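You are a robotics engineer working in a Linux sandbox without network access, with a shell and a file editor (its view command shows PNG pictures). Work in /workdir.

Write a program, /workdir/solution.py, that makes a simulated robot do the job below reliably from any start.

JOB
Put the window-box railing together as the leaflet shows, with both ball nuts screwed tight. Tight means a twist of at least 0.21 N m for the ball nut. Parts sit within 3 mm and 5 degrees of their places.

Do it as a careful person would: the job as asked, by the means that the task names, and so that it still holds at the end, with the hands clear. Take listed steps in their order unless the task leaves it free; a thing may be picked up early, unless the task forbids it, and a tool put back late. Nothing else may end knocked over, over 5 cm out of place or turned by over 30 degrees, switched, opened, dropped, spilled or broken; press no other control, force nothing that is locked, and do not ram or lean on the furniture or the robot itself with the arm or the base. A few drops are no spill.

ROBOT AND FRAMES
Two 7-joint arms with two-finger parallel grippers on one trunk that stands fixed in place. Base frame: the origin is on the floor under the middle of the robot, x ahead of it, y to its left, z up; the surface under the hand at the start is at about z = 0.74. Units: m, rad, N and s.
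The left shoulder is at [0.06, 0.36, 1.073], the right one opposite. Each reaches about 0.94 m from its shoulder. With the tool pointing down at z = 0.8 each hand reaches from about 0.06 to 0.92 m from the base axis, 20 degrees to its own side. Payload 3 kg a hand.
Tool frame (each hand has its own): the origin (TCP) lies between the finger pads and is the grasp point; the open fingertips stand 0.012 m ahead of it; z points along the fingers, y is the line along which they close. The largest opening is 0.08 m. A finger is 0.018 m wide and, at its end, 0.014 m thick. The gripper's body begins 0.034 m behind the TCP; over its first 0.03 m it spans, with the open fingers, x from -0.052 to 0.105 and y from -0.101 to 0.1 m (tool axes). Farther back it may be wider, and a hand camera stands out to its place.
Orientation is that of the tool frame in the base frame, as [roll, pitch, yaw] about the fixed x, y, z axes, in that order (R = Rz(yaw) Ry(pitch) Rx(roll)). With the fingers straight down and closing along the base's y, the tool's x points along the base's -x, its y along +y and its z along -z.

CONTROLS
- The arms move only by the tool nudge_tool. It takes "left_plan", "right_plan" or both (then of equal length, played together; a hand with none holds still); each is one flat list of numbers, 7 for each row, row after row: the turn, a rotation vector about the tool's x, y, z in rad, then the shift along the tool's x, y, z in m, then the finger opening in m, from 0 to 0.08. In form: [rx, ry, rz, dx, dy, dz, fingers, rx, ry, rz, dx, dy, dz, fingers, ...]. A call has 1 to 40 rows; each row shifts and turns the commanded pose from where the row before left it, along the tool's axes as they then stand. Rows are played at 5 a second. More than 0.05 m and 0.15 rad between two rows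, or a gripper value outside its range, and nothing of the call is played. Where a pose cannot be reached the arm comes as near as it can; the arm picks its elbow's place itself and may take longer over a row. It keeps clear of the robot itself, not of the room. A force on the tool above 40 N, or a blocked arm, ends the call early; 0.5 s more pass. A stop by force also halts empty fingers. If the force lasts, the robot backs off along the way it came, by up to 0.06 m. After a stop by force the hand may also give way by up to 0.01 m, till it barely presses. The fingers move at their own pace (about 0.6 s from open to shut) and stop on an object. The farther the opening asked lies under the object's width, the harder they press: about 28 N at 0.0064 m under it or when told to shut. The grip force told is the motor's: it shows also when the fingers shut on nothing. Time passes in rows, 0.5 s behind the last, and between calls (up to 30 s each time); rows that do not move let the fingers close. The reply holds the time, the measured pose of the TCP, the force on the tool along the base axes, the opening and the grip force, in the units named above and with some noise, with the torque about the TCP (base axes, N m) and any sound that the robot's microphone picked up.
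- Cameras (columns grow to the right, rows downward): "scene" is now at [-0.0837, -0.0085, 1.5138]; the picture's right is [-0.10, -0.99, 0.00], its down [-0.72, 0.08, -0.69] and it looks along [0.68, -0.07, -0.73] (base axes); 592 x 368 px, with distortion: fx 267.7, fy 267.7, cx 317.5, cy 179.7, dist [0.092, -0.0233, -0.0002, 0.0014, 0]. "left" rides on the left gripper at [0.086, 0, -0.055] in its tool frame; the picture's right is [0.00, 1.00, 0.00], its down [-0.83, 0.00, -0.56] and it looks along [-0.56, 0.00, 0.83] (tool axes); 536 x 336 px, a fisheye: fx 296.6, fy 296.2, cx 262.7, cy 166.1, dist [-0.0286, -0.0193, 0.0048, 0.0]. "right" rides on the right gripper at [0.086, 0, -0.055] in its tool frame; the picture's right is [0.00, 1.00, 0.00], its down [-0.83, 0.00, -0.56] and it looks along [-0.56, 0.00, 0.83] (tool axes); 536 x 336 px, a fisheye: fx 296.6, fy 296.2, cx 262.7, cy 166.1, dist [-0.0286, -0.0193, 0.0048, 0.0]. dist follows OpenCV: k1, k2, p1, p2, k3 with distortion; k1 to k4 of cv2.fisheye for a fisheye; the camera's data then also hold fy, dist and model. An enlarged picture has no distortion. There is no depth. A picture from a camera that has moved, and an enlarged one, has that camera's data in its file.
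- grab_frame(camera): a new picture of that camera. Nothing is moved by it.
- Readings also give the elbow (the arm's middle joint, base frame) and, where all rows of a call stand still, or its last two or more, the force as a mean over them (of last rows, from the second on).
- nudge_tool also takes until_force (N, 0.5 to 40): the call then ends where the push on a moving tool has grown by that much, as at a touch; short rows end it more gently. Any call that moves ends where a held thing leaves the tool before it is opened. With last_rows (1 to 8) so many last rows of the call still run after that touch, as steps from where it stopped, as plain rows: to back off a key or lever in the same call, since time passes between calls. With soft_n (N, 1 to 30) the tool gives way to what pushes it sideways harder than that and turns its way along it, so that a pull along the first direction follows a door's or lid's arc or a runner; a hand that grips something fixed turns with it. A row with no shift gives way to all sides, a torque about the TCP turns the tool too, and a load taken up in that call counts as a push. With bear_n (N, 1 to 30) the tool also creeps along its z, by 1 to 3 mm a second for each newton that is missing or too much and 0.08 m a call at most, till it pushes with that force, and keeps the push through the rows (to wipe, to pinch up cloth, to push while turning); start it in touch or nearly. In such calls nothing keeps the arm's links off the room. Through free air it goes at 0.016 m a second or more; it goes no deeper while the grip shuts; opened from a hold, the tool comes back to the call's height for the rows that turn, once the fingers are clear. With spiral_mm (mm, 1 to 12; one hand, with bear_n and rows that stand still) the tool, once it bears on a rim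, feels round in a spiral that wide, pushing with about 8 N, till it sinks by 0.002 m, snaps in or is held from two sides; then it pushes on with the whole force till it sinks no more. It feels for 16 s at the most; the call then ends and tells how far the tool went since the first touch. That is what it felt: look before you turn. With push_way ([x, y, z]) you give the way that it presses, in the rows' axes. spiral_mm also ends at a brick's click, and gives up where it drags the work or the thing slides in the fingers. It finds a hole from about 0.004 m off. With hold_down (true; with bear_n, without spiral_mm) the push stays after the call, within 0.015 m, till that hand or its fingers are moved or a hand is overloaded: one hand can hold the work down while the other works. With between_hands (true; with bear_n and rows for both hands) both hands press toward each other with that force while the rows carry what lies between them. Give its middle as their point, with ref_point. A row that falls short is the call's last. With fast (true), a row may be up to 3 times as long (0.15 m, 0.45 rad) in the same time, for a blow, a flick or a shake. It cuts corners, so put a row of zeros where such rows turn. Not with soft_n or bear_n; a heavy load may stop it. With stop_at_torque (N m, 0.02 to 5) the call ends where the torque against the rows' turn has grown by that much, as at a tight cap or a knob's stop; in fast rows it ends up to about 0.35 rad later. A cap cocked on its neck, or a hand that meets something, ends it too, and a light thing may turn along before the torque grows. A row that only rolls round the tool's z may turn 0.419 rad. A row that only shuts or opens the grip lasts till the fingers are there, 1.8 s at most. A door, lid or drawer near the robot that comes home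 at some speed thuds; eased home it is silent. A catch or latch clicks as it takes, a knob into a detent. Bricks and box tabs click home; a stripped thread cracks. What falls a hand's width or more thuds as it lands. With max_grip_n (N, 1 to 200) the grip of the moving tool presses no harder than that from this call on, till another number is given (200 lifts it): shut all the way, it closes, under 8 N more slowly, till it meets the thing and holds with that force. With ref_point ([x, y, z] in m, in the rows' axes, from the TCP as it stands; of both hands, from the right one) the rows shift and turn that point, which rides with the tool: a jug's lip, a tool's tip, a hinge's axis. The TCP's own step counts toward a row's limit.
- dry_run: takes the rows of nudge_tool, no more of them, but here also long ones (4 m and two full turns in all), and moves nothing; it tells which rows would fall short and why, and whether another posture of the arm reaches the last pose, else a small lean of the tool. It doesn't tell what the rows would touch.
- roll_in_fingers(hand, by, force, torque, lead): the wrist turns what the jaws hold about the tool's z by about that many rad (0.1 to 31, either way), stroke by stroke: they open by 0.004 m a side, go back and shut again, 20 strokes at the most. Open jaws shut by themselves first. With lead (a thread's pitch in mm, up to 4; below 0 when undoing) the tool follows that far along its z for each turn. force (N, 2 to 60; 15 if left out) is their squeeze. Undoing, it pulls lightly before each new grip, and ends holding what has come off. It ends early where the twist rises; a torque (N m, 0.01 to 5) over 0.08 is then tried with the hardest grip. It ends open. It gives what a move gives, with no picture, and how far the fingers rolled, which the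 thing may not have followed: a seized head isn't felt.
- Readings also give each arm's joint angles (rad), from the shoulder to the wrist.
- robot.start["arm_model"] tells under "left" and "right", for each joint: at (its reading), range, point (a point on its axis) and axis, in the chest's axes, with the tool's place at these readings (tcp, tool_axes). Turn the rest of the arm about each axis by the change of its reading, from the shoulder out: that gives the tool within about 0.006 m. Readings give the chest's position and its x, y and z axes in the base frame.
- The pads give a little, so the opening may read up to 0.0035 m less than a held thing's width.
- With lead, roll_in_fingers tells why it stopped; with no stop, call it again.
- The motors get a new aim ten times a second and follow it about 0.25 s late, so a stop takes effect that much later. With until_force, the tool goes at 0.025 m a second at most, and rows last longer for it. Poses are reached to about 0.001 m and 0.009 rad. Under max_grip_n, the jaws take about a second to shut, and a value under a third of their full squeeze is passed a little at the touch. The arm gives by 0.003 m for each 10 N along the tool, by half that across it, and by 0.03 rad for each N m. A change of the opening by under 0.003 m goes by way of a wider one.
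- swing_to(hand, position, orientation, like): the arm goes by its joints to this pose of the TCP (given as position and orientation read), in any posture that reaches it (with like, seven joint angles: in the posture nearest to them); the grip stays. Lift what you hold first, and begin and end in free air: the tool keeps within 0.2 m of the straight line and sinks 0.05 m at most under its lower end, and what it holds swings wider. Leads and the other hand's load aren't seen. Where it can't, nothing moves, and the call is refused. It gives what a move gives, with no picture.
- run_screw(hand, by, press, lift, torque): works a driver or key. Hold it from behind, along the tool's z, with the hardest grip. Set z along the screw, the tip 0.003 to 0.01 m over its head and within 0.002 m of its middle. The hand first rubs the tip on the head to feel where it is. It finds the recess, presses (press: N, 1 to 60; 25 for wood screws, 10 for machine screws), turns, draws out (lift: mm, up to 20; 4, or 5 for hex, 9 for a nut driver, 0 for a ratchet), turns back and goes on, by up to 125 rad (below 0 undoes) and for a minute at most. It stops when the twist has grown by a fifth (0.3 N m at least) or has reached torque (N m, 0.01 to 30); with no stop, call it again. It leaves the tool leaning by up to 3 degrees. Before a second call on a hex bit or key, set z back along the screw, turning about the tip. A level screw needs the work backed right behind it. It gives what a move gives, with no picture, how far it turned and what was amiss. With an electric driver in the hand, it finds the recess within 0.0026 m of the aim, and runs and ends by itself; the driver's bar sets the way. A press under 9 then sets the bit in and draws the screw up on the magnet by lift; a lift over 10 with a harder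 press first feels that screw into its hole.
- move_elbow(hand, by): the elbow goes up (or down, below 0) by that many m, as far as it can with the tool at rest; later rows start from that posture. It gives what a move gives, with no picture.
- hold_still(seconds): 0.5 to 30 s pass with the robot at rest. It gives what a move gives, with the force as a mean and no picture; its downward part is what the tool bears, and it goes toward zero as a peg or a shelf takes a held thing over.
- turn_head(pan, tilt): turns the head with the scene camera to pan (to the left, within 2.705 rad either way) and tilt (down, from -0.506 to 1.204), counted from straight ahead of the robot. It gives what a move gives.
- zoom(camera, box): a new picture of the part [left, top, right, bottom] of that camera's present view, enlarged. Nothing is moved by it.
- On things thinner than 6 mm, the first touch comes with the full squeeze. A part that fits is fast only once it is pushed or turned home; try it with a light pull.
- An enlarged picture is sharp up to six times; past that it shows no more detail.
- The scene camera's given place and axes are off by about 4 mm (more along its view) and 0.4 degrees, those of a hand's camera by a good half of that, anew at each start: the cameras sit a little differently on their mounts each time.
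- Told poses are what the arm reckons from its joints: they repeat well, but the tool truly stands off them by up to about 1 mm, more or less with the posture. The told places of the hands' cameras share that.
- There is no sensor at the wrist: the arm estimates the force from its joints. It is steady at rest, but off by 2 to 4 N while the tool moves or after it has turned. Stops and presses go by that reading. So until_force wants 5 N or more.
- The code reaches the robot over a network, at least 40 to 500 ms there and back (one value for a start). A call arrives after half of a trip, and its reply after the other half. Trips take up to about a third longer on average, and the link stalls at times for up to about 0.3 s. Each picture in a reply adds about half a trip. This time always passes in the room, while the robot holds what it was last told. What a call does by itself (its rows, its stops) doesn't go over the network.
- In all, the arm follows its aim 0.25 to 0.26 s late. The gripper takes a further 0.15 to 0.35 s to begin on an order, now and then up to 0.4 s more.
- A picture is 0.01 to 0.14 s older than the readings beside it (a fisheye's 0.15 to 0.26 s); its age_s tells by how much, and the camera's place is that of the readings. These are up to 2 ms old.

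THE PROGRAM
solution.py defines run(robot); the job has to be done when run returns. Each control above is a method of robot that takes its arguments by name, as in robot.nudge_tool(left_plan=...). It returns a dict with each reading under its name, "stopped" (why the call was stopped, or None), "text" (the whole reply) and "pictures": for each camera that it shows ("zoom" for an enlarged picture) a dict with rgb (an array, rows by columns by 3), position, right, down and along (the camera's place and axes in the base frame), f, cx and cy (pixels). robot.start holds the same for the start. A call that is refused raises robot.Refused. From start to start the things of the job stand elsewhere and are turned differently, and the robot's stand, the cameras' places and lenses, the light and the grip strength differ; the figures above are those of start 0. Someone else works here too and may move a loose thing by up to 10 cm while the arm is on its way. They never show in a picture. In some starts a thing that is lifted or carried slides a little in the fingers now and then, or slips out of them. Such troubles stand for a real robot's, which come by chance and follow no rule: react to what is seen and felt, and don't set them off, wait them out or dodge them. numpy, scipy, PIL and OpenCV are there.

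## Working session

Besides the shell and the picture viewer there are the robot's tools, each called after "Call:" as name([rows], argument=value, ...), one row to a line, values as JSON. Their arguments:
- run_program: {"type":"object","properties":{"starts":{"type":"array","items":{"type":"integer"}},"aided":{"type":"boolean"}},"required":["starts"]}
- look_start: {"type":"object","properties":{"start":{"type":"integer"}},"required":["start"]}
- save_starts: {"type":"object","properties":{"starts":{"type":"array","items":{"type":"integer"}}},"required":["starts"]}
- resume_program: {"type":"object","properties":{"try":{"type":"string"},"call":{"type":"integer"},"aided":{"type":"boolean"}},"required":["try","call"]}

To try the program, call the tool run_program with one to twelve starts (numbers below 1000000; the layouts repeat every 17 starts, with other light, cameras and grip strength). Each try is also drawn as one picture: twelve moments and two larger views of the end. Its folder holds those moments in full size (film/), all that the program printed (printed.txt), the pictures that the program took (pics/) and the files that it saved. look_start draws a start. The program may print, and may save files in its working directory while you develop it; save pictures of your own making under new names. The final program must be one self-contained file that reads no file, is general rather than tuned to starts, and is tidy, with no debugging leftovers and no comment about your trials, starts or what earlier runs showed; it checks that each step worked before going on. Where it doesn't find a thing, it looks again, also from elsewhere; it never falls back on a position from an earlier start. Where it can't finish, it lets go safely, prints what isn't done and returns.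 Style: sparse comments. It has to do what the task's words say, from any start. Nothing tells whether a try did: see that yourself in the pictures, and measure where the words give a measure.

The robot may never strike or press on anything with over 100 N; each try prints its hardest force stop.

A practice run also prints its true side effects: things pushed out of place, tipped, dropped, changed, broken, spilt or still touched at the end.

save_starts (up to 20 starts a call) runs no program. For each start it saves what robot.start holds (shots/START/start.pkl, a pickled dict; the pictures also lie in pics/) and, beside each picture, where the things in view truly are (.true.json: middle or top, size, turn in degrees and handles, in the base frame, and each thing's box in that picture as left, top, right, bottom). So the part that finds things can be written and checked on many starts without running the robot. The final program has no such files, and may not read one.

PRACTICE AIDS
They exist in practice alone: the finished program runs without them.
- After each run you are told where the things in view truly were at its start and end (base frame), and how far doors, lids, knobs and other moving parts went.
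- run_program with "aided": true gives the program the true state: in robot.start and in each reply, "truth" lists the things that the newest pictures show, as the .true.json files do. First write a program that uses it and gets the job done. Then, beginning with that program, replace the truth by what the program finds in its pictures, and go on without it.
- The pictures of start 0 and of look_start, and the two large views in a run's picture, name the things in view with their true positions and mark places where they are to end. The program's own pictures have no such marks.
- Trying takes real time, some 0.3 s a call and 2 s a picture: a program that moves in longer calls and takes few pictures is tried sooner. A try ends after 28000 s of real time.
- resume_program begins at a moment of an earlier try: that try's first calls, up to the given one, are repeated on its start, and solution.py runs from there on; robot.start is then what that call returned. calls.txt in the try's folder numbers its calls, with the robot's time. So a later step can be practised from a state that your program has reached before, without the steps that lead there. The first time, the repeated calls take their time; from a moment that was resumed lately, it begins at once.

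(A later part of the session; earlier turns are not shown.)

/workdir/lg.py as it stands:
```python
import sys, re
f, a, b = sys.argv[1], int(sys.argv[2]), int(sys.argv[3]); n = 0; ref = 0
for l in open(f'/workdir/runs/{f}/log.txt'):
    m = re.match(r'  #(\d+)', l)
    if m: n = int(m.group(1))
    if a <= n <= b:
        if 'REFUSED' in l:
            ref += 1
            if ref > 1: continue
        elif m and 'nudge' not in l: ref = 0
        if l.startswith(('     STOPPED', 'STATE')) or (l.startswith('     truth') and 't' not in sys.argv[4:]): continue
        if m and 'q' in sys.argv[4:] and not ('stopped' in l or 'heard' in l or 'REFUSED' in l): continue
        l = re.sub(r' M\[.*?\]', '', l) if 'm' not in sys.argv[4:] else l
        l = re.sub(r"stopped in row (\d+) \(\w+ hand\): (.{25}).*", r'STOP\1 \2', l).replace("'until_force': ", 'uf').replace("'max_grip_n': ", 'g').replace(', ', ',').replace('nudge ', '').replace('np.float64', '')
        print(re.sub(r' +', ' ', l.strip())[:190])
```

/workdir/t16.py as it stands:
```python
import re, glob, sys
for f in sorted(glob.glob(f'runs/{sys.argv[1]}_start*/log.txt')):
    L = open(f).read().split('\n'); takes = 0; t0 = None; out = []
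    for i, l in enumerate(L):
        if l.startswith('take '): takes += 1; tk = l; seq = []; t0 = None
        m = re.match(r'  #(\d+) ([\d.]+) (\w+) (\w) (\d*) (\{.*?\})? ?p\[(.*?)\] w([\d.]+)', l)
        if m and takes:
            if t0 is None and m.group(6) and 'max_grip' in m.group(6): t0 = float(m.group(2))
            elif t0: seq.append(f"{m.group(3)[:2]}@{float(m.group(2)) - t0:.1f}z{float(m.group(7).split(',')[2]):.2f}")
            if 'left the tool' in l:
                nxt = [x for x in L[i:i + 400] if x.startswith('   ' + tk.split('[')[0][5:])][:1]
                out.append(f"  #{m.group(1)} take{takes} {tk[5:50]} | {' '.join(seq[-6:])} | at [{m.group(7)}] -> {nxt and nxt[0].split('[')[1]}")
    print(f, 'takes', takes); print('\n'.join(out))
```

Call:
run_program(starts=[38,40,42,43,45,46,50,51,52,53])

```text
start 38: the program ran to its end; ended at 1758 s after 657 calls; force stops 0; side effects: none; picture: runs/031_start38/film.png
truly, at the start (base frame, m): picket middle [0.5, 0.368, 0.848], turned -61.0 degrees; small collar middle [0.441, -0.194, 0.748], turned 179.0 degrees; finial middle [0.798, -0.338, 0.768], turned 144.0 degrees; picket middle [0.546, 0.393, 0.848], turned -61.0 degrees; small collar middle [0.472, -0.132, 0.748], turned -123.0 degrees; finial middle [0.538, -0.135, 0.768], turned 46.0 degrees; picket middle [0.591, 0.418, 0.848], turned -61.0 degrees; small collar middle [0.598, -0.16, 0.748], turned 31.0 degrees; finial middle [0.685, -0.411, 0.768], turned 20.0 degrees; picket middle [0.637, 0.443, 0.848], turned -61.0 degrees; small collar middle [0.551, -0.452, 0.748], turned 72.0 degrees; finial middle [0.791, -0.179, 0.768], turned -148.0 degrees; picket middle [0.683, 0.468, 0.848], turned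 -61.0 degrees; small collar middle [0.478, -0.307, 0.748], turned -101.0 degrees; finial middle [0.539, 0.075, 0.768], turned -19.0 degrees; top rail middle [0.495, 0.1, 0.747], turned -90.0 degrees
truly, at the end (base frame, m): picket middle [0.639, 0.212, 0.852], turned 0.0 degrees; small collar middle [0.639, 0.1, 0.794], turned 1.0 degrees; finial middle [0.639, 0.158, 0.958], turned -90.0 degrees; picket middle [0.639, 0.156, 0.852], turned -90.0 degrees; small collar middle [0.638, -0.012, 0.794], turned 180.0 degrees; finial middle [0.639, 0.045, 0.958], turned 90.0 degrees; picket middle [0.639, 0.101, 0.852], turned -90.0 degrees; small collar middle [0.639, 0.156, 0.794], turned -90.0 degrees; finial middle [0.639, -0.012, 0.958], turned 0.0 degrees; picket middle [0.639, 0.044, 0.851], turned -90.0 degrees; small collar middle [0.638, 0.045, 0.794], turned 179.0 degrees; finial middle [0.638, 0.213, 0.958], turned 0.0 degrees; picket middle [0.639, -0.012, 0.851], turned -90.0 degrees; small collar middle [0.639, 0.212, 0.794], turned -90.0 degrees; finial middle [0.639, 0.102, 0.958], turned 90.0 degrees; top rail middle [0.638, 0.101, 0.923], turned -90.0 degrees
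The railing is assembled.
#94:the grasp missed a post collar; #143:a finial slipped out of the fingers; carry:finial(fallen); #251:a picket is not where it was; #328:a picket collar slipped out of the fingers; #341:a picket collar slipped out of the fingers; carry:picket collar(fallen); #401:a picket collar is not where it was; calls 657 pictures 123 sim 1757.8 real 2759 cpu 293 rss 449

start 40: the program ran to its end; ended at 1469 s after 534 calls; force stops 0; side effects: none; picture: runs/031_start40/film.png
truly, at the start (base frame, m): picket middle [0.502, 0.362, 0.848], turned -102.0 degrees; small collar middle [0.425, -0.32, 0.748], turned -37.0 degrees; finial middle [0.426, -0.125, 0.768], turned 11.0 degrees; picket middle [0.553, 0.352, 0.848], turned -102.0 degrees; small collar middle [0.684, -0.222, 0.748], turned 114.0 degrees; finial middle [0.738, -0.385, 0.768], turned 85.0 degrees; picket middle [0.604, 0.341, 0.848], turned -102.0 degrees; small collar middle [0.672, -0.42, 0.748], turned 169.0 degrees; finial middle [0.57, -0.327, 0.768], turned -171.0 degrees; picket middle [0.654, 0.331, 0.848], turned -102.0 degrees; small collar middle [0.48, -0.233, 0.748], turned -22.0 degrees; finial middle [0.711, 0.052, 0.768], turned -94.0 degrees; picket middle [0.705, 0.32, 0.848], turned -102.0 degrees; small collar middle [0.737, -0.117, 0.748], turned -6.0 degrees; finial middle [0.462, -0.172, 0.768], turned -129.0 degrees; top rail middle [0.402, 0.165, 0.747], turned -96.0 degrees
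truly, at the end (base frame, m): picket middle [0.591, -0.062, 0.851], turned -90.0 degrees; small collar middle [0.591, -0.063, 0.794], turned 0.0 degrees; finial middle [0.591, -0.062, 0.958], turned 90.0 degrees; picket middle [0.591, -0.006, 0.851], turned -90.0 degrees; small collar middle [0.591, -0.006, 0.794], turned 0.0 degrees; finial middle [0.591, 0.162, 0.958], turned 180.0 degrees; picket middle [0.591, 0.106, 0.851], turned -90.0 degrees; small collar middle [0.591, 0.05, 0.794], turned 91.0 degrees; finial middle [0.591, 0.105, 0.958], turned -90.0 degrees; picket middle [0.591, 0.05, 0.851], turned -90.0 degrees; small collar middle [0.59, 0.105, 0.794], turned -90.0 degrees; finial middle [0.592, -0.006, 0.958], turned 180.0 degrees; picket middle [0.591, 0.162, 0.851], turned -90.0 degrees; small collar middle [0.59, 0.162, 0.794], turned 180.0 degrees; finial middle [0.592, 0.05, 0.958], turned -90.0 degrees; top rail middle [0.59, 0.049, 0.923], turned -90.0 degrees
The railing is assembled.
#325:the grasp missed a picket collar; calls 534 pictures 89 sim 1468.7 real 2183 cpu 128 rss 449

start 42: the program ran to its end; ended at 1368 s after 549 calls; force stops 0; side effects: none; picture: runs/031_start42/film.png
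truly, at the start (base frame, m): picket middle [0.615, 0.232, 0.848], turned -88.0 degrees; small collar middle [0.716, -0.474, 0.748], turned 98.0 degrees; finial middle [0.438, -0.457, 0.768], turned 153.0 degrees; picket middle [0.667, 0.234, 0.848], turned -88.0 degrees; small collar middle [0.661, -0.502, 0.748], turned -77.0 degrees; finial middle [0.445, -0.234, 0.768], turned -22.0 degrees; picket middle [0.719, 0.235, 0.848], turned -88.0 degrees; small collar middle [0.43, -0.059, 0.748], turned -154.0 degrees; finial middle [0.848, -0.142, 0.768], turned 127.0 degrees; picket middle [0.771, 0.237, 0.848], turned -88.0 degrees; small collar middle [0.684, -0.547, 0.748], turned 97.0 degrees; finial middle [0.444, -0.355, 0.768], turned 46.0 degrees; picket middle [0.823, 0.238, 0.848], turned -88.0 degrees; small collar middle [0.782, -0.448, 0.748], turned 34.0 degrees; finial middle [0.746, -0.127, 0.768], turned 4.0 degrees; top rail middle [0.5, -0.039, 0.747], turned -88.0 degrees
truly, at the end (base frame, m): picket middle [0.64, -0.212, 0.851], turned 90.0 degrees; small collar middle [0.639, -0.1, 0.794], turned 91.0 degrees; finial middle [0.64, -0.101, 0.958], turned -180.0 degrees; picket middle [0.639, 0.012, 0.851], turned 0.0 degrees; small collar middle [0.64, 0.012, 0.794], turned 90.0 degrees; finial middle [0.64, -0.157, 0.958], turned 0.0 degrees; picket middle [0.64, -0.044, 0.851], turned -90.0 degrees; small collar middle [0.639, -0.212, 0.794], turned -180.0 degrees; finial middle [0.64, 0.011, 0.958], turned 0.0 degrees; picket middle [0.64, -0.1, 0.851], turned -90.0 degrees; small collar middle [0.64, -0.156, 0.794], turned -179.0 degrees; finial middle [0.64, -0.212, 0.958], turned 0.0 degrees; picket middle [0.64, -0.156, 0.851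], turned -90.0 degrees; small collar middle [0.639, -0.044, 0.794], turned 0.0 degrees; finial middle [0.64, -0.045, 0.958], turned -90.0 degrees; top rail middle [0.64, -0.099, 0.923], turned -90.0 degrees
The railing is assembled.
calls 549 pictures 90 sim 1367.7 real 2011 cpu 120 rss 450

start 43: the program ran to its end; ended at 1495 s after 554 calls; force stops 0; side effects: none; picture: runs/031_start43/film.png
truly, at the start (base frame, m): picket middle [0.511, 0.34, 0.848], turned -98.0 degrees; small collar middle [0.741, 0.038, 0.748], turned 35.0 degrees; finial middle [0.506, -0.315, 0.768], turned 20.0 degrees; picket middle [0.563, 0.332, 0.848], turned -98.0 degrees; small collar middle [0.698, -0.247, 0.748], turned -107.0 degrees; finial middle [0.647, -0.296, 0.768], turned 174.0 degrees; picket middle [0.614, 0.325, 0.848], turned -98.0 degrees; small collar middle [0.582, -0.401, 0.748], turned -1.0 degrees; finial middle [0.435, -0.002, 0.768], turned 85.0 degrees; picket middle [0.665, 0.317, 0.848], turned -98.0 degrees; small collar middle [0.456, -0.253, 0.748], turned -69.0 degrees; finial middle [0.748, -0.248, 0.768], turned 178.0 degrees; picket middle [0.717, 0.31, 0.848], turned -98.0 degrees; small collar middle [0.795, 0.042, 0.748], turned 53.0 degrees; finial middle [0.771, -0.443, 0.768], turned -63.0 degrees; top rail middle [0.498, -0.007, 0.747], turned 85.0 degrees
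truly, at the end (base frame, m): picket middle [0.638, -0.056, 0.851], turned -90.0 degrees; small collar middle [0.638, -0.112, 0.794], turned 90.0 degrees; finial middle [0.637, -0.056, 0.958], turned 90.0 degrees; picket middle [0.638, -0.112, 0.851], turned -90.0 degrees; small collar middle [0.638, -0.056, 0.794], turned -180.0 degrees; finial middle [0.638, 0.0, 0.958], turned 180.0 degrees; picket middle [0.638, 0.055, 0.851], turned -90.0 degrees; small collar middle [0.638, 0.0, 0.794], turned 90.0 degrees; finial middle [0.637, 0.111, 0.958], turned 90.0 degrees; picket middle [0.638, 0.112, 0.851], turned -90.0 degrees; small collar middle [0.638, 0.055, 0.794], turned 1.0 degrees; finial middle [0.637, 0.055, 0.958], turned 0.0 degrees; picket middle [0.638, 0.0, 0.851], turned -90.0 degrees; small collar middle [0.637, 0.112, 0.794], turned -90.0 degrees; finial middle [0.638, -0.112, 0.958], turned -90.0 degrees; top rail middle [0.637, -0.001, 0.923], turned 90.0 degrees
The railing is assembled.
calls 554 pictures 89 sim 1494.5 real 2356 cpu 171 rss 450

start 45: the program ran to its end; ended at 1413 s after 535 calls; force stops 0; side effects: none; picture: runs/031_start45/film.png
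truly, at the start (base frame, m): picket middle [0.465, 0.371, 0.848], turned -105.0 degrees; small collar middle [0.504, -0.467, 0.748], turned 157.0 degrees; finial middle [0.586, -0.327, 0.768], turned 1.0 degrees; picket middle [0.515, 0.358, 0.848], turned -105.0 degrees; small collar middle [0.388, -0.082, 0.748], turned -27.0 degrees; finial middle [0.41, -0.371, 0.768], turned 23.0 degrees; picket middle [0.566, 0.344, 0.848], turned -105.0 degrees; small collar middle [0.562, -0.445, 0.748], turned -85.0 degrees; finial middle [0.559, -0.273, 0.768], turned -46.0 degrees; picket middle [0.616, 0.331, 0.848], turned -105.0 degrees; small collar middle [0.715, -0.255, 0.748], turned -169.0 degrees; finial middle [0.391, -0.449, 0.768], turned -21.0 degrees; picket middle [0.666, 0.318, 0.848], turned -105.0 degrees; small collar middle [0.501, 0.002, 0.748], turned 90.0 degrees; finial middle [0.526, -0.389, 0.768], turned 156.0 degrees; top rail middle [0.451, 0.003, 0.747], turned -92.0 degrees
truly, at the end (base frame, m): picket middle [0.59, -0.112, 0.851], turned -90.0 degrees; small collar middle [0.59, 0.112, 0.794], turned -90.0 degrees; finial middle [0.592, 0.057, 0.958], turned 0.0 degrees; picket middle [0.59, -0.056, 0.851], turned -90.0 degrees; small collar middle [0.59, -0.112, 0.794], turned 0.0 degrees; finial middle [0.591, -0.112, 0.958], turned -1.0 degrees; picket middle [0.59, 0.0, 0.851], turned -90.0 degrees; small collar middle [0.59, 0.056, 0.794], turned 180.0 degrees; finial middle [0.591, 0.113, 0.958], turned 0.0 degrees; picket middle [0.591, 0.056, 0.851], turned -90.0 degrees; small collar middle [0.59, 0.0, 0.794], turned 90.0 degrees; finial middle [0.591, 0.001, 0.958], turned 0.0 degrees; picket middle [0.591, 0.112,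 0.851], turned -90.0 degrees; small collar middle [0.59, -0.056, 0.794], turned 90.0 degrees; finial middle [0.589, -0.055, 0.958], turned -180.0 degrees; top rail middle [0.59, -0.001, 0.923], turned -90.0 degrees
The railing is assembled.
#130:the grasp missed a ball nut; calls 535 pictures 88 sim 1412.4 real 2217 cpu 160 rss 449

start 46: the program ran to its end; ended at 1359 s after 546 calls; force stops 0; side effects: none; picture: runs/031_start46/film.png
truly, at the start (base frame, m): picket middle [0.67, 0.296, 0.848], turned -110.0 degrees; small collar middle [0.485, -0.064, 0.748], turned 11.0 degrees; finial middle [0.82, -0.257, 0.768], turned 62.0 degrees; picket middle [0.719, 0.278, 0.848], turned -110.0 degrees; small collar middle [0.862, -0.402, 0.748], turned 58.0 degrees; finial middle [0.542, -0.53, 0.768], turned 87.0 degrees; picket middle [0.768, 0.26, 0.848], turned -110.0 degrees; small collar middle [0.758, -0.49, 0.748], turned 86.0 degrees; finial middle [0.58, -0.268, 0.768], turned -115.0 degrees; picket middle [0.817, 0.243, 0.848], turned -110.0 degrees; small collar middle [0.792, -0.052, 0.748], turned -92.0 degrees; finial middle [0.533, -0.274, 0.768], turned 52.0 degrees; picket middle [0.866, 0.225, 0.848], turned -110.0 degrees; small collar middle [0.86, 0.005, 0.748], turned 48.0 degrees; finial middle [0.641, -0.31, 0.768], turned -78.0 degrees; top rail middle [0.547, -0.042, 0.747], turned -91.0 degrees
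truly, at the end (base frame, m): picket middle [0.69, -0.162, 0.851], turned 90.0 degrees; small collar middle [0.689, -0.162, 0.794], turned 0.0 degrees; finial middle [0.689, -0.163, 0.958], turned -90.0 degrees; picket middle [0.69, -0.107, 0.852], turned -90.0 degrees; small collar middle [0.69, -0.106, 0.794], turned 90.0 degrees; finial middle [0.69, -0.108, 0.958], turned 180.0 degrees; picket middle [0.69, -0.05, 0.851], turned -90.0 degrees; small collar middle [0.69, 0.005, 0.794], turned 180.0 degrees; finial middle [0.691, -0.051, 0.958], turned 179.0 degrees; picket middle [0.69, 0.005, 0.851], turned -90.0 degrees; small collar middle [0.69, -0.051, 0.794], turned -90.0 degrees; finial middle [0.691, 0.005, 0.958], turned 90.0 degrees; picket middle [0.69, 0.062, 0.851], turned -90.0 degrees; small collar middle [0.691, 0.061, 0.794], turned 0.0 degrees; finial middle [0.691, 0.062, 0.958], turned -90.0 degrees; top rail middle [0.691, -0.051, 0.923], turned -90.0 degrees
The railing is assembled.
calls 546 pictures 88 sim 1359.1 real 2105 cpu 115 rss 447

start 50: the program ran to its end; ended at 1444 s after 572 calls; force stops 0; side effects: none; picture: runs/031_start50/film.png
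truly, at the start (base frame, m): picket middle [0.464, 0.446, 0.848], turned -85.0 degrees; small collar middle [0.656, -0.323, 0.748], turned 152.0 degrees; finial middle [0.646, -0.381, 0.768], turned 8.0 degrees; picket middle [0.516, 0.45, 0.848], turned -85.0 degrees; small collar middle [0.48, 0.079, 0.748], turned 21.0 degrees; finial middle [0.385, -0.396, 0.768], turned 160.0 degrees; picket middle [0.568, 0.455, 0.848], turned -85.0 degrees; small collar middle [0.422, -0.157, 0.748], turned -35.0 degrees; finial middle [0.665, -0.207, 0.768], turned 95.0 degrees; picket middle [0.62, 0.46, 0.848], turned -85.0 degrees; small collar middle [0.474, -0.145, 0.748], turned -72.0 degrees; finial middle [0.728, 0.021, 0.768], turned -94.0 degrees; picket middle [0.672, 0.464, 0.848], turned -85.0 degrees; small collar middle [0.752, -0.083, 0.748], turned -141.0 degrees; finial middle [0.633, -0.159, 0.768], turned -150.0 degrees; top rail middle [0.424, 0.167, 0.747], turned -93.0 degrees
truly, at the end (base frame, m): picket middle [0.59, 0.043, 0.851], turned -90.0 degrees; small collar middle [0.59, 0.099, 0.794], turned 90.0 degrees; finial middle [0.59, 0.1, 0.958], turned 90.0 degrees; picket middle [0.59, -0.013, 0.851], turned -90.0 degrees; small collar middle [0.59, 0.155, 0.794], turned 90.0 degrees; finial middle [0.59, 0.043, 0.958], turned 180.0 degrees; picket middle [0.591, 0.099, 0.851], turned -90.0 degrees; small collar middle [0.59, 0.043, 0.794], turned 0.0 degrees; finial middle [0.59, 0.155, 0.958], turned 0.0 degrees; picket middle [0.591, 0.155, 0.851], turned -90.0 degrees; small collar middle [0.59, -0.013, 0.794], turned -90.0 degrees; finial middle [0.591, 0.212, 0.958], turned -180.0 degrees; picket middle [0.591, 0.211, 0.851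], turned -90.0 degrees; small collar middle [0.591, 0.211, 0.794], turned 90.0 degrees; finial middle [0.591, -0.013, 0.958], turned 179.0 degrees; top rail middle [0.59, 0.099, 0.923], turned -90.0 degrees
The railing is assembled.
#122:a picket collar slipped out of the fingers; #272:the grasp missed a picket collar; #523:a finial cannot be made out in the fingers; calls 572 pictures 96 sim 1443.5 real 2194 cpu 162 rss 451

start 51: the program ran to its end; ended at 1675 s after 559 calls; force stops 0; side effects: none; picture: runs/031_start51/film.png
truly, at the start (base frame, m): picket middle [0.691, 0.351, 0.848], turned -89.0 degrees; small collar middle [0.803, -0.055, 0.748], turned -117.0 degrees; finial middle [0.673, -0.283, 0.768], turned 143.0 degrees; picket middle [0.743, 0.352, 0.848], turned -89.0 degrees; small collar middle [0.552, -0.198, 0.748], turned 176.0 degrees; finial middle [0.858, 0.002, 0.768], turned -149.0 degrees; picket middle [0.795, 0.352, 0.848], turned -89.0 degrees; small collar middle [0.496, -0.012, 0.748], turned 139.0 degrees; finial middle [0.603, -0.172, 0.768], turned -173.0 degrees; picket middle [0.847, 0.353, 0.848], turned -89.0 degrees; small collar middle [0.727, -0.262, 0.748], turned -31.0 degrees; finial middle [0.591, -0.257, 0.768], turned 1.0 degrees; picket middle [0.899, 0.353, 0.848], turned -89.0 degrees; small collar middle [0.824, 0.086, 0.748], turned 23.0 degrees; finial middle [0.759, -0.323, 0.768], turned 113.0 degrees; top rail middle [0.552, 0.04, 0.747], turned -88.0 degrees
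truly, at the end (base frame, m): picket middle [0.691, 0.049, 0.851], turned 0.0 degrees; small collar middle [0.69, 0.104, 0.794], turned -90.0 degrees; finial middle [0.69, -0.008, 0.958], turned -90.0 degrees; picket middle [0.691, -0.008, 0.851], turned -90.0 degrees; small collar middle [0.69, 0.049, 0.794], turned 180.0 degrees; finial middle [0.691, 0.159, 0.958], turned -180.0 degrees; picket middle [0.691, -0.064, 0.852], turned -90.0 degrees; small collar middle [0.69, -0.008, 0.794], turned 90.0 degrees; finial middle [0.691, 0.105, 0.958], turned 90.0 degrees; picket middle [0.691, 0.105, 0.851], turned -90.0 degrees; small collar middle [0.69, 0.161, 0.794], turned -180.0 degrees; finial middle [0.69, 0.049, 0.958], turned 0.0 degrees; picket middle [0.69, 0.16, 0.852], turned -90.0 degrees; small collar middle [0.691, -0.064, 0.794], turned 0.0 degrees; finial middle [0.69, -0.065, 0.958], turned 91.0 degrees; top rail middle [0.69, 0.048, 0.923], turned -90.0 degrees
The railing is assembled.
calls 559 pictures 90 sim 1675.0 real 2512 cpu 150 rss 449

start 52: the program ran to its end; ended at 1546 s after 582 calls; force stops 0; side effects: none; picture: runs/031_start52/film.png
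truly, at the start (base frame, m): picket middle [0.591, 0.248, 0.848], turned -72.0 degrees; small collar middle [0.497, -0.499, 0.748], turned 90.0 degrees; finial middle [0.497, -0.34, 0.768], turned -54.0 degrees; picket middle [0.64, 0.264, 0.848], turned -72.0 degrees; small collar middle [0.528, -0.443, 0.748], turned -139.0 degrees; finial middle [0.514, -0.114, 0.768], turned 7.0 degrees; picket middle [0.69, 0.279, 0.848], turned -72.0 degrees; small collar middle [0.588, -0.106, 0.748], turned 69.0 degrees; finial middle [0.796, -0.514, 0.768], turned 164.0 degrees; picket middle [0.739, 0.295, 0.848], turned -72.0 degrees; small collar middle [0.82, -0.193, 0.748], turned -112.0 degrees; finial middle [0.78, -0.463, 0.768], turned -58.0 degrees; picket middle [0.789, 0.311, 0.848], turned -72.0 degrees; small collar middle [0.689, -0.295, 0.748], turned 33.0 degrees; finial middle [0.794, 0.007, 0.768], turned -167.0 degrees; top rail middle [0.494, 0.133, 0.747], turned 91.0 degrees
truly, at the end (base frame, m): picket middle [0.69, -0.162, 0.851], turned -90.0 degrees; small collar middle [0.689, -0.105, 0.794], turned 90.0 degrees; finial middle [0.69, -0.161, 0.958], turned -90.0 degrees; picket middle [0.69, 0.062, 0.851], turned 0.0 degrees; small collar middle [0.689, -0.049, 0.794], turned -90.0 degrees; finial middle [0.691, 0.008, 0.958], turned 0.0 degrees; picket middle [0.69, 0.007, 0.852], turned -90.0 degrees; small collar middle [0.69, 0.063, 0.794], turned 90.0 degrees; finial middle [0.691, -0.105, 0.958], turned 180.0 degrees; picket middle [0.69, -0.049, 0.852], turned -90.0 degrees; small collar middle [0.69, -0.161, 0.794], turned 90.0 degrees; finial middle [0.691, -0.049, 0.958], turned 0.0 degrees; picket middle [0.69, -0.105,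 0.852], turned -90.0 degrees; small collar middle [0.689, 0.007, 0.794], turned -90.0 degrees; finial middle [0.69, 0.063, 0.958], turned 90.0 degrees; top rail middle [0.69, -0.049, 0.923], turned 90.0 degrees
The railing is assembled.
calls 582 pictures 90 sim 1545.9 real 2426 cpu 181 rss 448

start 53: the program ran to its end; ended at 1521 s after 629 calls; force stops 0; side effects: none; picture: runs/031_start53/film.png
truly, at the start (base frame, m): picket middle [0.466, 0.303, 0.848], turned -102.0 degrees; small collar middle [0.441, -0.334, 0.748], turned 84.0 degrees; finial middle [0.463, -0.428, 0.768], turned 167.0 degrees; picket middle [0.517, 0.292, 0.848], turned -102.0 degrees; small collar middle [0.52, -0.408, 0.748], turned -165.0 degrees; finial middle [0.373, -0.1, 0.768], turned 31.0 degrees; picket middle [0.568, 0.28, 0.848], turned -102.0 degrees; small collar middle [0.652, -0.305, 0.748], turned -62.0 degrees; finial middle [0.699, -0.492, 0.768], turned -32.0 degrees; picket middle [0.619, 0.269, 0.848], turned -102.0 degrees; small collar middle [0.743, -0.377, 0.748], turned 31.0 degrees; finial middle [0.815, -0.086, 0.768], turned 24.0 degrees; picket middle [0.67, 0.258, 0.848], turned -102.0 degrees; small collar middle [0.371, -0.271, 0.748], turned -96.0 degrees; finial middle [0.42, -0.271, 0.768], turned 178.0 degrees; top rail middle [0.451, -0.012, 0.747], turned -91.0 degrees
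truly, at the end (base frame, m): picket middle [0.59, -0.163, 0.851], turned -90.0 degrees; small collar middle [0.59, -0.106, 0.794], turned 0.0 degrees; finial middle [0.59, 0.005, 0.958], turned 180.0 degrees; picket middle [0.59, 0.005, 0.851], turned -90.0 degrees; small collar middle [0.59, -0.05, 0.794], turned -90.0 degrees; finial middle [0.59, -0.052, 0.958], turned 0.0 degrees; picket middle [0.59, 0.062, 0.851], turned -90.0 degrees; small collar middle [0.589, 0.062, 0.794], turned 90.0 degrees; finial middle [0.59, -0.162, 0.958], turned -90.0 degrees; picket middle [0.59, -0.051, 0.851], turned -90.0 degrees; small collar middle [0.59, -0.162, 0.794], turned 0.0 degrees; finial middle [0.59, 0.062, 0.958], turned 90.0 degrees; picket middle [0.59, -0.106, 0.851], turned -90.0 degrees; small collar middle [0.589, 0.006, 0.794], turned -90.0 degrees; finial middle [0.59, -0.106, 0.958], turned 180.0 degrees; top rail middle [0.59, -0.051, 0.923], turned -90.0 degrees
The railing is assembled.
#199:a picket slipped out of the fingers; #279:a picket collar slipped out of the fingers; carry:picket collar(fallen); carry:picket collar(fallen); carry:picket collar(fallen); #413:a picket collar slipped out of the fingers; carry:picket collar(fallen); calls 629 pictures 107 sim 1521.0 real 2265 cpu 171 rss 447
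```

```bash
cd /workdir; cp -r src src_v5; cat t30.py; for n in 38 40 42 43 45 46 50 51 52 53; do echo "== $n"; python3 t30.py 031_start$n 7.5 | cut -c1-170 | head -8; done
```

```text
import re, sys, glob, numpy as np
for f in sorted(glob.glob(f'runs/{sys.argv[1]}/log.txt')):
    ctx = ''; print(f)
    for l in open(f):
        if l.startswith(('take', 'insert', 'lower', 'screw', 'set_down', 'seated', 'look_round')): ctx = l[:22].strip()
        m = re.match(r'  #(\d+) ([\d.]+) (\w+) (\w).*?p\[(.*?)\] w([\d.]+) F\[(.*?)\]', l)
        if m:
            F = np.array(eval(m.group(7)))
            if np.hypot(*F[:2]) > float(sys.argv[2]) or F[2] > float(sys.argv[2]) + 8 or 'blocked' in l or 'out of reach' in l: print('  ', m.group(1), ctx, m.group(3), m.group(5), F, (re.findall(r"blocked.{30}|out of reach.{130}", l) or [''])[0])
== 38
runs/031_start38/log.txt
   82 lower nudge 0.6395, -0.0383, 0.837 [-0.1 -0.5 -0.6] 
   113 take post collar [ 0.6 swing 0.6661, -0.4058, 0.9344 [ 8.9 -2.  -4.7] 
   116 take post collar [ 0.6 nudge 0.665, -0.3225, 0.7997 [ 8.7 -2.5 -5.4] 
   120 insert nudge 0.5479, -0.297, 0.8375 [-8.5  0.   4.9] 
   121 insert nudge 0.5561, 0.2295, 0.9849 [-9.8  0.9  6.4] 
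   122 insert nudge 0.6356, 0.2762, 0.986 [-10.5   1.1   7.8] 
   125 insert nudge 0.6353, 0.2759, 0.9668 [-11.2   0.5   8.3] 
== 40
runs/031_start40/log.txt
   262 insert nudge 0.5847, -0.006, 0.9758 [ 0.6  7.7 -9.5] 
   266 lower nudge 0.5797, -0.0059, 0.8039 [ 7.6 -0.3  0.9] 
   272 take picket collar [ 0 swing 0.6573, -0.5111, 0.9996 [ 0.2 -9.1  8.2] 
   273 take picket collar [ 0 nudge 0.6578, -0.5109, 0.9604 [ 0.2 -7.6  9. ] 
   276 take picket collar [ 0 nudge 0.6683, -0.4401, 0.803 [ 0.5 -8.7  8.5] 
   284 insert nudge 0.5854, 0.0501, 0.9747 [ 0.   7.6 -9.9] 
   285 insert nudge 0.5862, 0.0504, 0.9761 [-0.6  7.7 -9.8] 
== 42
runs/031_start42/log.txt
   304 take picket collar [ 0 swing 0.6925, -0.5101, 1.0 [-0.8  7.7 -1.7] 
== 43
runs/031_start43/log.txt
== 45
runs/031_start45/log.txt
== 46
runs/031_start46/log.txt
== 50
runs/031_start50/log.txt
   90 take post collar [ 0.6 nudge 0.6503, -0.3273, 0.9779 [7.3 2.8 3.7] 
   299 take picket collar [ 0 swing 0.6625, -0.3332, 1.0003 [7.  3.8 0.2] 
== 51
runs/031_start51/log.txt
   453 screw nudge 0.6899, 0.223, 0.9548 [-8.  -0.3  9.3] 
== 52
runs/031_start52/log.txt
   96 set_down nudge 0.5932, 0.0108, 0.807 [-8.1  4.3  5.3] 
   97 set_down nudge 0.5946, 0.011, 0.7974 [-6.8  3.4  4.1] 
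   135 set_down nudge 0.5691, 0.0111, 0.7966 [-7.1  4.   3.6] 
   285 insert nudge 0.5633, -0.2561, 0.8371 [-6.7  3.4  4.7] 
   286 insert nudge 0.6893, -0.1049, 0.9967 [-7.4  6.1  6.3] 
   289 insert nudge 0.6857, -0.1047, 0.9765 [-5.6  5.9  6.8] 
   290 insert nudge 0.6859, -0.1034, 0.9743 [-6.6  6.   6. ] 
== 53
runs/031_start53/log.txt
   257 insert nudge 0.587, -0.1608, 0.995 [-9.8  1.9 -8. ] 
   260 insert nudge 0.5833, -0.1597, 0.9756 [-10.2   3.3  -6.5] 
   261 insert nudge 0.5842, -0.1608, 0.9752 [-9.8  2.7 -7.5] 
   262 insert nudge 0.5847, -0.1598, 0.975 [-9.4  2.4 -7.3] 
   263 insert nudge 0.5835, -0.1599, 0.9762 [-9.   2.  -6.8] 
   286 take picket collar [ 0 swing 0.4285, -0.4445, 0.9334 [ 8.5 -3.5  5.9] 
   289 take picket collar [ 0 nudge 0.4372, -0.3624, 0.8003 [ 7.9 -2.3  6.1] 
```

```bash
cd /workdir && python3 lg.py 031_start50 516 540 | cut -c1-170; python3 t16.py 031 | cut -c1-220
```

```text
#516 1327.1 r 7 p[0.6562,-0.2091,0.8159] w0.0418 F[3.9,1.1,0.6] q[-0.0,2.1,-0.0,0.4,0.2]
#517 1329.7 r 3 {uf8} p[0.6644,-0.2074,0.7657] w0.0418 F[-3.4,0.5,1.8] q[-0.0,2.0,-0.0,0.3,0.2]
#518 1331.1 r 2 {g200} p[0.6643,-0.2075,0.7656] w0.0218 F[-3.3,0.5,1.3] q[-0.0,2.0,-0.0,0.3,0.2]
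#519 1332.1 r 2 p[0.6643,-0.2076,0.7813] w0.0226 F[-1.3,1.0,1.4] q[-0.0,2.0,-0.0,0.3,0.2]
insert
#520 1344.4 r 40 p[0.5325,0.1218,1.0031] w0.0207 F[-3.0,-0.3,-1.3] q[-0.1,1.7,-0.0,0.9,0.2]
#521 1346.8 r 9 p[0.5895,0.1561,1.0041] w0.0207 F[-5.5,0.0,0.1] q[0.2,1.4,0.0,1.0,-0.8]
fit v088_sight measure finial d[0.3,-0.5,0.3,-9.1,0.5,-0.0] s 0.39 like 0.29 cl 0.15
fit v088_sight measure finial d[-0.3,0.7,-2.4,13.4,1.6,-0.3] s 0.40 like 0.73 cl 0.28
TROUBLE a finial cannot be made out in the fingers
recover
put_back
set_down
#524 1356.8 r 32 p[0.6666,-0.2083,0.8166] w0.0207 F[-2.6,-1.0,-0.4] q[-0.1,2.0,0.1,0.4,0.1]
#525 1357.5 r 1 p[0.6641,-0.2071,0.8059] w0.0207 F[-1.8,0.0,-0.8] q[-0.1,2.0,0.1,0.4,0.1]
#526 1359.6 r 9 {uf7} p[0.6649,-0.208,0.7811] w0.0207 F[0.8,-0.9,0.1] q[-0.1,2.0,0.1,0.3,0.1] ["STOP7 the force on the tool cha
#527 1360.8 r 2 {g200} p[0.6644,-0.208,0.781] w0.0318 F[0.6,1.3,0.8] q[-0.1,2.0,0.1,0.3,0.1]
#528 1361.8 r 2 p[0.6561,-0.209,0.8348] w0.0318 F[-0.2,0.8,0.5] q[-0.1,2.1,0.1,0.4,0.1]
look_round
#529 1363.2 r 4 p[0.6559,-0.2082,1.0] w0.0799 F[1.2,0.6,0.8] q[-0.2,2.0,0.0,0.8,0.1]
#530 1364.9 swing r p[0.6191,-0.2072,1.0705] w0.0799 F[-2.3,-1.3,-0.1] q[-0.0,1.7,0.1,1.5,0.2]
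inspect finial [ 0.6604 -0.2082 0.7677] yaw 10 tilt 0
fit v090_inspect settle finial d[-0.1,-0.2,0.0,-0.0,-0.0,-74.2] s 0.72 like 0.91 cl 0.81
fit v090_inspect settle finial d[0.3,0.2,-0.0,-0.0,-0.0,-55.8] s 0.32 like 0.56 cl 0.39
-> 0.72 finial [ 0.6603 -0.2084 0.7678] yaw 11 tilt 0 [-0. 0. 1.]
missing {}
finial [ 0.6603 -0.2084 0.7678] yaw 11 tilt 0
advance finial 0.056
take finial [ 0.6603 -0.2084 0.7678] yaw 11 tilt 0 right cost 0.79 open 0.042 hand yaw 11 z [ 0.15 0.03 -0.99] > yaw -90 z [-0. -0.15 -0.99] at [0.59 0.156 0.954]
#534 1374.1 swing r p[0.6253,-0.2147,0.9952] w0.0799 F[-3.9,1.1,1.0] q[0.1,2.2,-0.0,0.7,-3.1]
fit v091_aim settle finial d[-0.2,-0.2,0.0,-0.0,-0.0,1.5] s 0.96 like 0.90 cl 0.83
#537 1377.3 r 7 p[0.6528,-0.2109,0.8154] w0.0418 F[-3.3,-1.1,-0.3] q[-0.0,2.1,-0.0,0.4,-3.1]
#538 1379.9 r 3 {uf8} p[0.6593,-0.2083,0.7654] w0.0418 F[0.2,1.4,0.2] q[0.0,2.0,-0.0,0.3,-3.1]
#539 1381.3 r 2 {g200} p[0.6593,-0.2082,0.7655] w0.0218 F[0.6,1.2,0.2] q[0.0,2.0,-0.0,0.3,-3.1]
#540 1382.2 r 2 p[0.6597,-0.2085,0.7807] w0.0218 F[-0.1,1.7,-1.3] q[0.0,2.0,-0.0,0.3,-3.0]
insert
runs/031_start38/log.txt takes 30
  #143 take5 finial [ 0.7906 -0.1784  0.7677] yaw 31 tilt  | nu@1.1z0.78 nu@15.7z0.97 | at [0.7591, -0.1263, 0.9679] ->  0.7331 -0.2135  0.751 ] yaw -58 tilt 90
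  #328 take16 picket collar [ 0.4778 -0.3066  0.7484] yaw 8 | nu@1.2z0.77 nu@3.9z0.77 | at [0.4772, -0.3052, 0.7732] ->  0.4766 -0.3058  0.7484] yaw 78 tilt 0
  #341 take17 picket collar [ 0.4766 -0.3058  0.7484] yaw 7 | nu@1.1z0.77 nu@8.0z0.83 | at [0.4996, -0.1259, 0.8349] -> 0.4948 0.204  0.7484] yaw -0 tilt 180
runs/031_start40/log.txt takes 24

runs/031_start42/log.txt takes 22

runs/031_start43/log.txt takes 26

runs/031_start45/log.txt takes 23

runs/031_start46/log.txt takes 24

runs/031_start50/log.txt takes 26
  #122 take3 picket collar [ 0.7532 -0.0844  0.7484] yaw 3 | nu@1.0z0.77 nu@18.1z1.04 | at [0.7522, -0.0851, 1.0411] ->  0.7515 -0.0841  0.7484] yaw 54 tilt 0
runs/031_start51/log.txt takes 24

runs/031_start52/log.txt takes 27

runs/031_start53/log.txt takes 29
  #279 take12 picket collar [ 0.52   -0.13    0.7484] yaw - | nu@1.0z0.77 nu@4.4z0.93 | at [0.5198, -0.1306, 0.9261] ->  0.4768 -0.1494  0.7484] yaw -1 tilt 180
  #413 take19 picket collar [0.4456 0.4309 0.753 ] yaw -45  | nu@0.9z0.77 nu@3.9z0.79 | at [0.4964, 0.4327, 0.7929] -> 0.4374 0.4408 0.753 ] yaw 5 tilt 90
```

```bash
cd /workdir && python3 lg.py 031_start38 76 145 | grep -v "^fit" | cut -c1-150; grep "^  #82 " runs/031_start38/log.txt
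```

```text
#76 133.6 r 1 p[0.6379,-0.0718,0.9649] w0.0384 F[1.4,0.1,-1.8] q[0.0,1.7,-0.2,1.1,-1.0]
#77 136.3 r 10 {uf10} p[0.6393,-0.0728,0.9173] w0.0384 F[2.5,-0.4,1.9] q[0.0,1.8,-0.2,1.0,-1.0]
lower
#78 138.0 r 2 {g5} p[0.6393,-0.0729,0.9171] w0.0388 F[2.5,-0.4,2.0] q[0.0,1.8,-0.2,1.0,-1.0]
#79 144.3 r 28 p[0.6379,-0.0665,0.9023] w0.0388 F[1.4,-0.6,4.2] q[-0.2,1.0,-0.7,1.9,-0.8]
#80 148.2 r 8 {uf12,g10} p[0.639,-0.0665,0.8251] w0.0388 F[-2.0,3.4,-1.8] q[-0.2,0.9,-0.6,1.8,-0.8]
#81 149.8 r 2 {g200} p[0.6391,-0.0674,0.8256] w0.0498 F[1.0,0.2,-0.7] q[-0.2,0.9,-0.7,1.8,-0.8]
#82 151.1 r 2 p[0.6395,-0.0383,0.837] w0.0498 F[-0.1,-0.5,-0.6] q[-0.3,0.5,-0.6,2.0,-0.9] ['right hand out of reach,approached as far as the arm can: 
seated post collar -0.175
-> post collar [ 0.6384 -0.0749 0.7947] yaw 0 tilt 0
advance post collar 0.175
carry post collar [ 0.7589 -0.4457 0.7493] yaw 43 tilt 0 right cost 0.08 open 0.059 hand yaw 133 z [ 0. -0. -1.] > yaw -90 z [-0. 0. -1.] at [ 0.667 -
take post collar [ 0.7589 -0.4457 0.7493] yaw 43 tilt 0 right cost 0.08 open 0.059 hand yaw 133 z [ 0. -0. -1.] > yaw -90 z [-0. 0. -1.] at [ 0.667 -0
#85 156.1 r 5 p[0.6389,-0.0382,1.0403] w0.0498 F[0.1,0.7,-1.1] q[-0.3,0.7,-0.7,2.1,-1.1]
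#86 159.5 swing r p[0.7587,-0.4463,1.0403] w0.0498 F[4.1,-0.8,-7.8] q[-0.0,1.4,0.0,1.2,0.7]
#87 160.6 r 1 p[0.7593,-0.4447,0.9992] w0.0498 F[6.7,-1.0,-8.8] q[-0.0,1.5,0.0,1.1,0.7]
#90 164.7 r 7 p[0.759,-0.4457,0.8039] w0.0589 F[4.7,-1.0,-6.0] q[-0.0,1.5,0.0,0.8,0.7]
#91 167.4 r 3 {uf8} p[0.7589,-0.4458,0.7543] w0.0589 F[0.8,-0.9,-0.9] q[-0.0,1.5,0.0,0.7,0.7]
#92 169.3 r 2 {g200} p[0.7589,-0.4459,0.7541] w0.0 F[0.5,-1.1,-1.7] q[-0.0,1.5,0.0,0.7,0.7]
#93 171.1 r 2 {g200} p[0.7589,-0.4459,0.7541] w0.0593 F[0.3,-1.1,-1.6] q[-0.0,1.5,0.0,0.7,0.7]
#94 173.6 r 9 p[0.7586,-0.4467,0.9993] w0.0593 F[0.8,-1.5,-1.9] q[-0.0,1.5,0.0,1.1,0.7]
TROUBLE the grasp missed a post collar
recover
look_round
#95 175.6 swing r p[0.7139,-0.4461,1.0702] w0.0593 F[-0.2,-0.1,-1.5] q[0.0,1.2,-0.0,1.7,-0.1]
inspect post collar [ 0.7307 -0.4021 0.7493] yaw 43 tilt 0
-> 0.96 post collar [ 0.7305 -0.4023 0.7493] yaw 43 tilt 0 [-0. -0. 1.]
missing {}
post collar [ 0.7305 -0.4023 0.7493] yaw 43 tilt 0
advance post collar 0.175
carry post collar [ 0.7305 -0.4023 0.7493] yaw 43 tilt 0 right cost 0.17 open 0.059 hand yaw -137 z [ 0. 0. -1.] > yaw -90 z [-0. 0. -1.] at [ 0.667 -
take post collar [ 0.7305 -0.4023 0.7493] yaw 43 tilt 0 right cost 0.17 open 0.059 hand yaw -137 z [ 0. 0. -1.] > yaw -90 z [-0. 0. -1.] at [ 0.667 -0
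#99 184.2 swing r p[0.7303,-0.4027,1.0002] w0.0593 F[-3.5,-0.7,0.6] q[0.0,1.6,-0.0,1.1,-0.8]
#102 188.4 r 7 p[0.7303,-0.4024,0.8035] w0.0593 F[-4.1,-0.6,0.3] q[0.0,1.7,-0.0,0.7,-0.8]
#103 191.1 r 3 {uf8} p[0.731,-0.4014,0.7544] w0.0593 F[1.0,0.0,-1.1] q[0.0,1.7,-0.0,0.6,-0.8]
#104 192.1 r 1 {uf8} p[0.7302,-0.4019,0.7539] w0.0593 F[-0.3,0.1,0.4] q[0.0,1.7,-0.0,0.6,-0.8]
#105 194.2 r 2 {g200} p[0.7302,-0.4022,0.754] w0.0384 F[0.0,-0.1,0.7] q[0.0,1.7,-0.0,0.6,-0.8]
#106 195.5 r 2 p[0.7304,-0.4017,0.7693] w0.0384 F[0.3,-1.1,-0.5] q[0.0,1.7,-0.0,0.6,-0.8]
set_down
#107 199.1 r 13 p[0.6664,-0.2951,0.8043] w0.0384 F[-2.5,0.0,1.5] q[0.2,2.0,-0.2,0.6,-1.3]
#108 200.0 r 1 p[0.6677,-0.2947,0.7943] w0.0384 F[-2.4,1.5,2.2] q[0.2,2.0,-0.2,0.6,-1.3]
#109 201.0 r 1 p[0.6665,-0.2959,0.7937] w0.0384 F[-2.6,1.5,1.3] q[0.2,2.0,-0.2,0.6,-1.3]
#110 203.8 r 9 {uf7} p[0.6662,-0.2949,0.754] w0.0384 F[0.8,-2.0,-1.0] q[0.2,1.9,-0.2,0.5,-1.3] ["STOP9 the force on the tool cha
#111 205.2 r 2 {g200} p[0.6662,-0.295,0.754] w0.0494 F[0.7,-2.0,-0.9] q[0.2,1.9,-0.2,0.5,-1.3]
#112 206.3 r 2 p[0.6662,-0.2947,0.8084] w0.0494 F[0.6,-0.4,-1.4] q[0.2,2.0,-0.2,0.6,-1.3]
advance post collar 0.175
take post collar [ 0.6667 -0.2948 0.7494] yaw 90 tilt 0 right cost 1.48 open 0.059 hand yaw 90 z [ 0. 0.52 -0.85] > yaw -0 z [ 0.52 -0. -0.85] at [0.6
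#113 211.0 swing r p[0.6661,-0.4058,0.9344] w0.0494 F[8.9,-2.0,-4.7] q[-0.0,1.9,0.6,1.1,1.0]
#116 214.8 r 6 p[0.665,-0.3225,0.7997] w0.0585 F[8.7,-2.5,-5.4] q[0.1,1.9,0.8,0.8,0.9]
#117 217.5 r 3 {uf8} p[0.6661,-0.2966,0.7573] w0.0585 F[-0.6,-0.7,-1.3] q[0.1,1.9,0.8,0.7,0.9]
#118 219.1 r 2 {g200} p[0.6658,-0.2967,0.7563] w0.0384 F[-0.6,-0.5,-0.8] q[0.1,1.9,0.8,0.7,0.9]
#119 220.4 r 2 p[0.6664,-0.2969,0.7722] w0.0384 F[0.0,-0.6,0.3] q[0.1,1.9,0.8,0.7,0.9]
insert
#120 231.8 r 40 p[0.5479,-0.297,0.8375] w0.0384 F[-8.5,0.0,4.9] q[-0.7,2.6,-0.9,-0.2,-1.3]
#121 240.7 r 40 p[0.5561,0.2295,0.9849] w0.0384 F[-9.8,0.9,6.4] q[0.2,1.5,-0.8,0.8,-1.7]
#122 242.5 r 5 p[0.6356,0.2762,0.986] w0.0384 F[-10.5,1.1,7.8] q[0.2,0.8,-0.7,1.1,-2.0]
#125 245.4 r 1 p[0.6353,0.2759,0.9668] w0.0384 F[-11.2,0.5,8.3] q[0.2,0.8,-0.7,1.0,-1.9]
#126 248.2 r 10 {uf10} p[0.6362,0.2751,0.9186] w0.0384 F[4.8,1.5,-0.6] q[0.2,0.8,-0.8,0.9,-1.9]
lower
#127 249.3 r 2 {g5} p[0.6361,0.275,0.9186] w0.0388 F[5.0,1.8,-1.5] q[0.2,0.8,-0.8,0.9,-1.9]
#128 255.7 r 28 p[0.6303,0.2754,0.9067] w0.0388 F[0.7,1.8,-1.2] q[-0.3,1.1,-1.3,0.8,-1.1]
#129 258.4 r 5 {uf12,g10} p[0.6304,0.2749,0.8588] w0.0388 F[-0.1,-1.4,0.3] q[-0.3,1.1,-1.4,0.8,-1.1]
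#130 259.9 r 2 {g200} p[0.6304,0.2749,0.8589] w0.0498 F[-0.2,-1.8,1.0] q[-0.3,1.1,-1.4,0.8,-1.1]
#131 261.1 r 2 p[0.5809,0.2735,0.8793] w0.0498 F[2.4,-3.9,1.1] q[-0.3,1.3,-1.4,0.8,-1.0]
seated post collar 0.175
-> post collar [0.6376 0.2751 0.7947] yaw -1 tilt 0
advance picket -0.112
carry finial [ 0.7906 -0.1784 0.7677] yaw 31 tilt 0 right cost 1.07 open 0.042 hand yaw -149 z [-0.13 -0.08 -0.99] > yaw -0 z [ 0.15 -0. -0.99] at [0.
take finial [ 0.7906 -0.1784 0.7677] yaw 31 tilt 0 right cost 1.07 open 0.042 hand yaw -149 z [-0.13 -0.08 -0.99] > yaw -0 z [ 0.15 -0. -0.99] at [0.5
#134 274.8 r 3 p[0.58,0.2741,1.0] w0.0498 F[0.6,-0.7,-0.3] q[-0.3,1.4,-1.3,0.8,-1.2]
#135 277.5 swing r p[0.7476,-0.1868,1.0008] w0.0498 F[3.7,-0.8,-3.3] q[-0.0,1.2,-0.0,1.4,-0.3]
#136 279.4 r 5 p[0.7984,-0.173,0.8246] w0.0498 F[4.6,-2.6,-4.6] q[-0.0,0.9,-0.0,1.3,-0.3]
#139 282.7 r 1 p[0.7972,-0.1743,0.8153] w0.0418 F[4.5,-1.6,-3.8] q[-0.0,0.9,-0.0,1.3,-0.3]
#140 285.5 r 3 {uf8} p[0.79,-0.1785,0.7658] w0.0418 F[0.6,0.4,0.3] q[-0.0,0.9,-0.0,1.2,-0.3]
#141 287.1 r 2 {g200} p[0.79,-0.1785,0.7657] w0.0217 F[0.3,0.3,0.2] q[-0.0,0.9,-0.0,1.2,-0.3]
#142 288.2 r 2 p[0.7901,-0.1784,0.7802] w0.0217 F[1.1,-0.6,-2.0] q[-0.0,0.9,-0.0,1.2,-0.3]
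set_down
#143 302.8 r 37 p[0.7591,-0.1263,0.9679] w0.0 F[-1.2,-0.4,-0.6] q[0.1,1.1,-0.1,1.4,-0.5] ['heard: thud','STOP13 the held thing left the t
TROUBLE a finial slipped out of the fingers
recover
#144 304.5 r 2 {g200} p[0.7596,-0.1266,0.9693] w0.0498 F[-0.5,0.3,0.5] q[0.1,1.1,-0.1,1.4,-0.5]
look_round
#145 306.6 swing r p[0.7142,-0.1259,1.0697] w0.0498 F[2.0,0.5,-0.5] q[-0.0,0.9,0.1,1.8,0.3]
inspect finial [ 0.7336 -0.2136 0.751 ] yaw -60 tilt 90
-> 0.67 finial [ 0.7331 -0.2135 0.751 ] yaw -58 tilt 90 [-0.85 -0.53 0. ]
missing {}
finial [ 0.7331 -0.2135 0.751 ] yaw -58 tilt 90
advance picket -0.112
carry ball nut [ 0.7578 -0.0193 0.7586] yaw 1 tilt 0 left cost 0.92 open 0.052 hand yaw 76 z [-0.07 -0.29 -0.96] > yaw 90 z [-0. -0.3 -0.96] at [0.494
take ball nut [ 0.7578 -0.0193 0.7586] yaw 1 tilt 0 left cost 0.92 open 0.052 hand yaw 76 z [-0.07 -0.29 -0.96] > yaw 90 z [-0. -0.3 -0.96] at [0.494 
  #82 151.1 nudge r 2  p[0.6395, -0.0383, 0.837] w0.0498 F[-0.1, -0.5, -0.6] M[-0.08, 0.03, 0.01] q[-0.3, 0.5, -0.6, 2.0, -0.9] ['right hand out of reach, approached as far as the arm can: row 2 (row 2: the arm is stretched; short by 0.023 m and 0.0 rad)']
```

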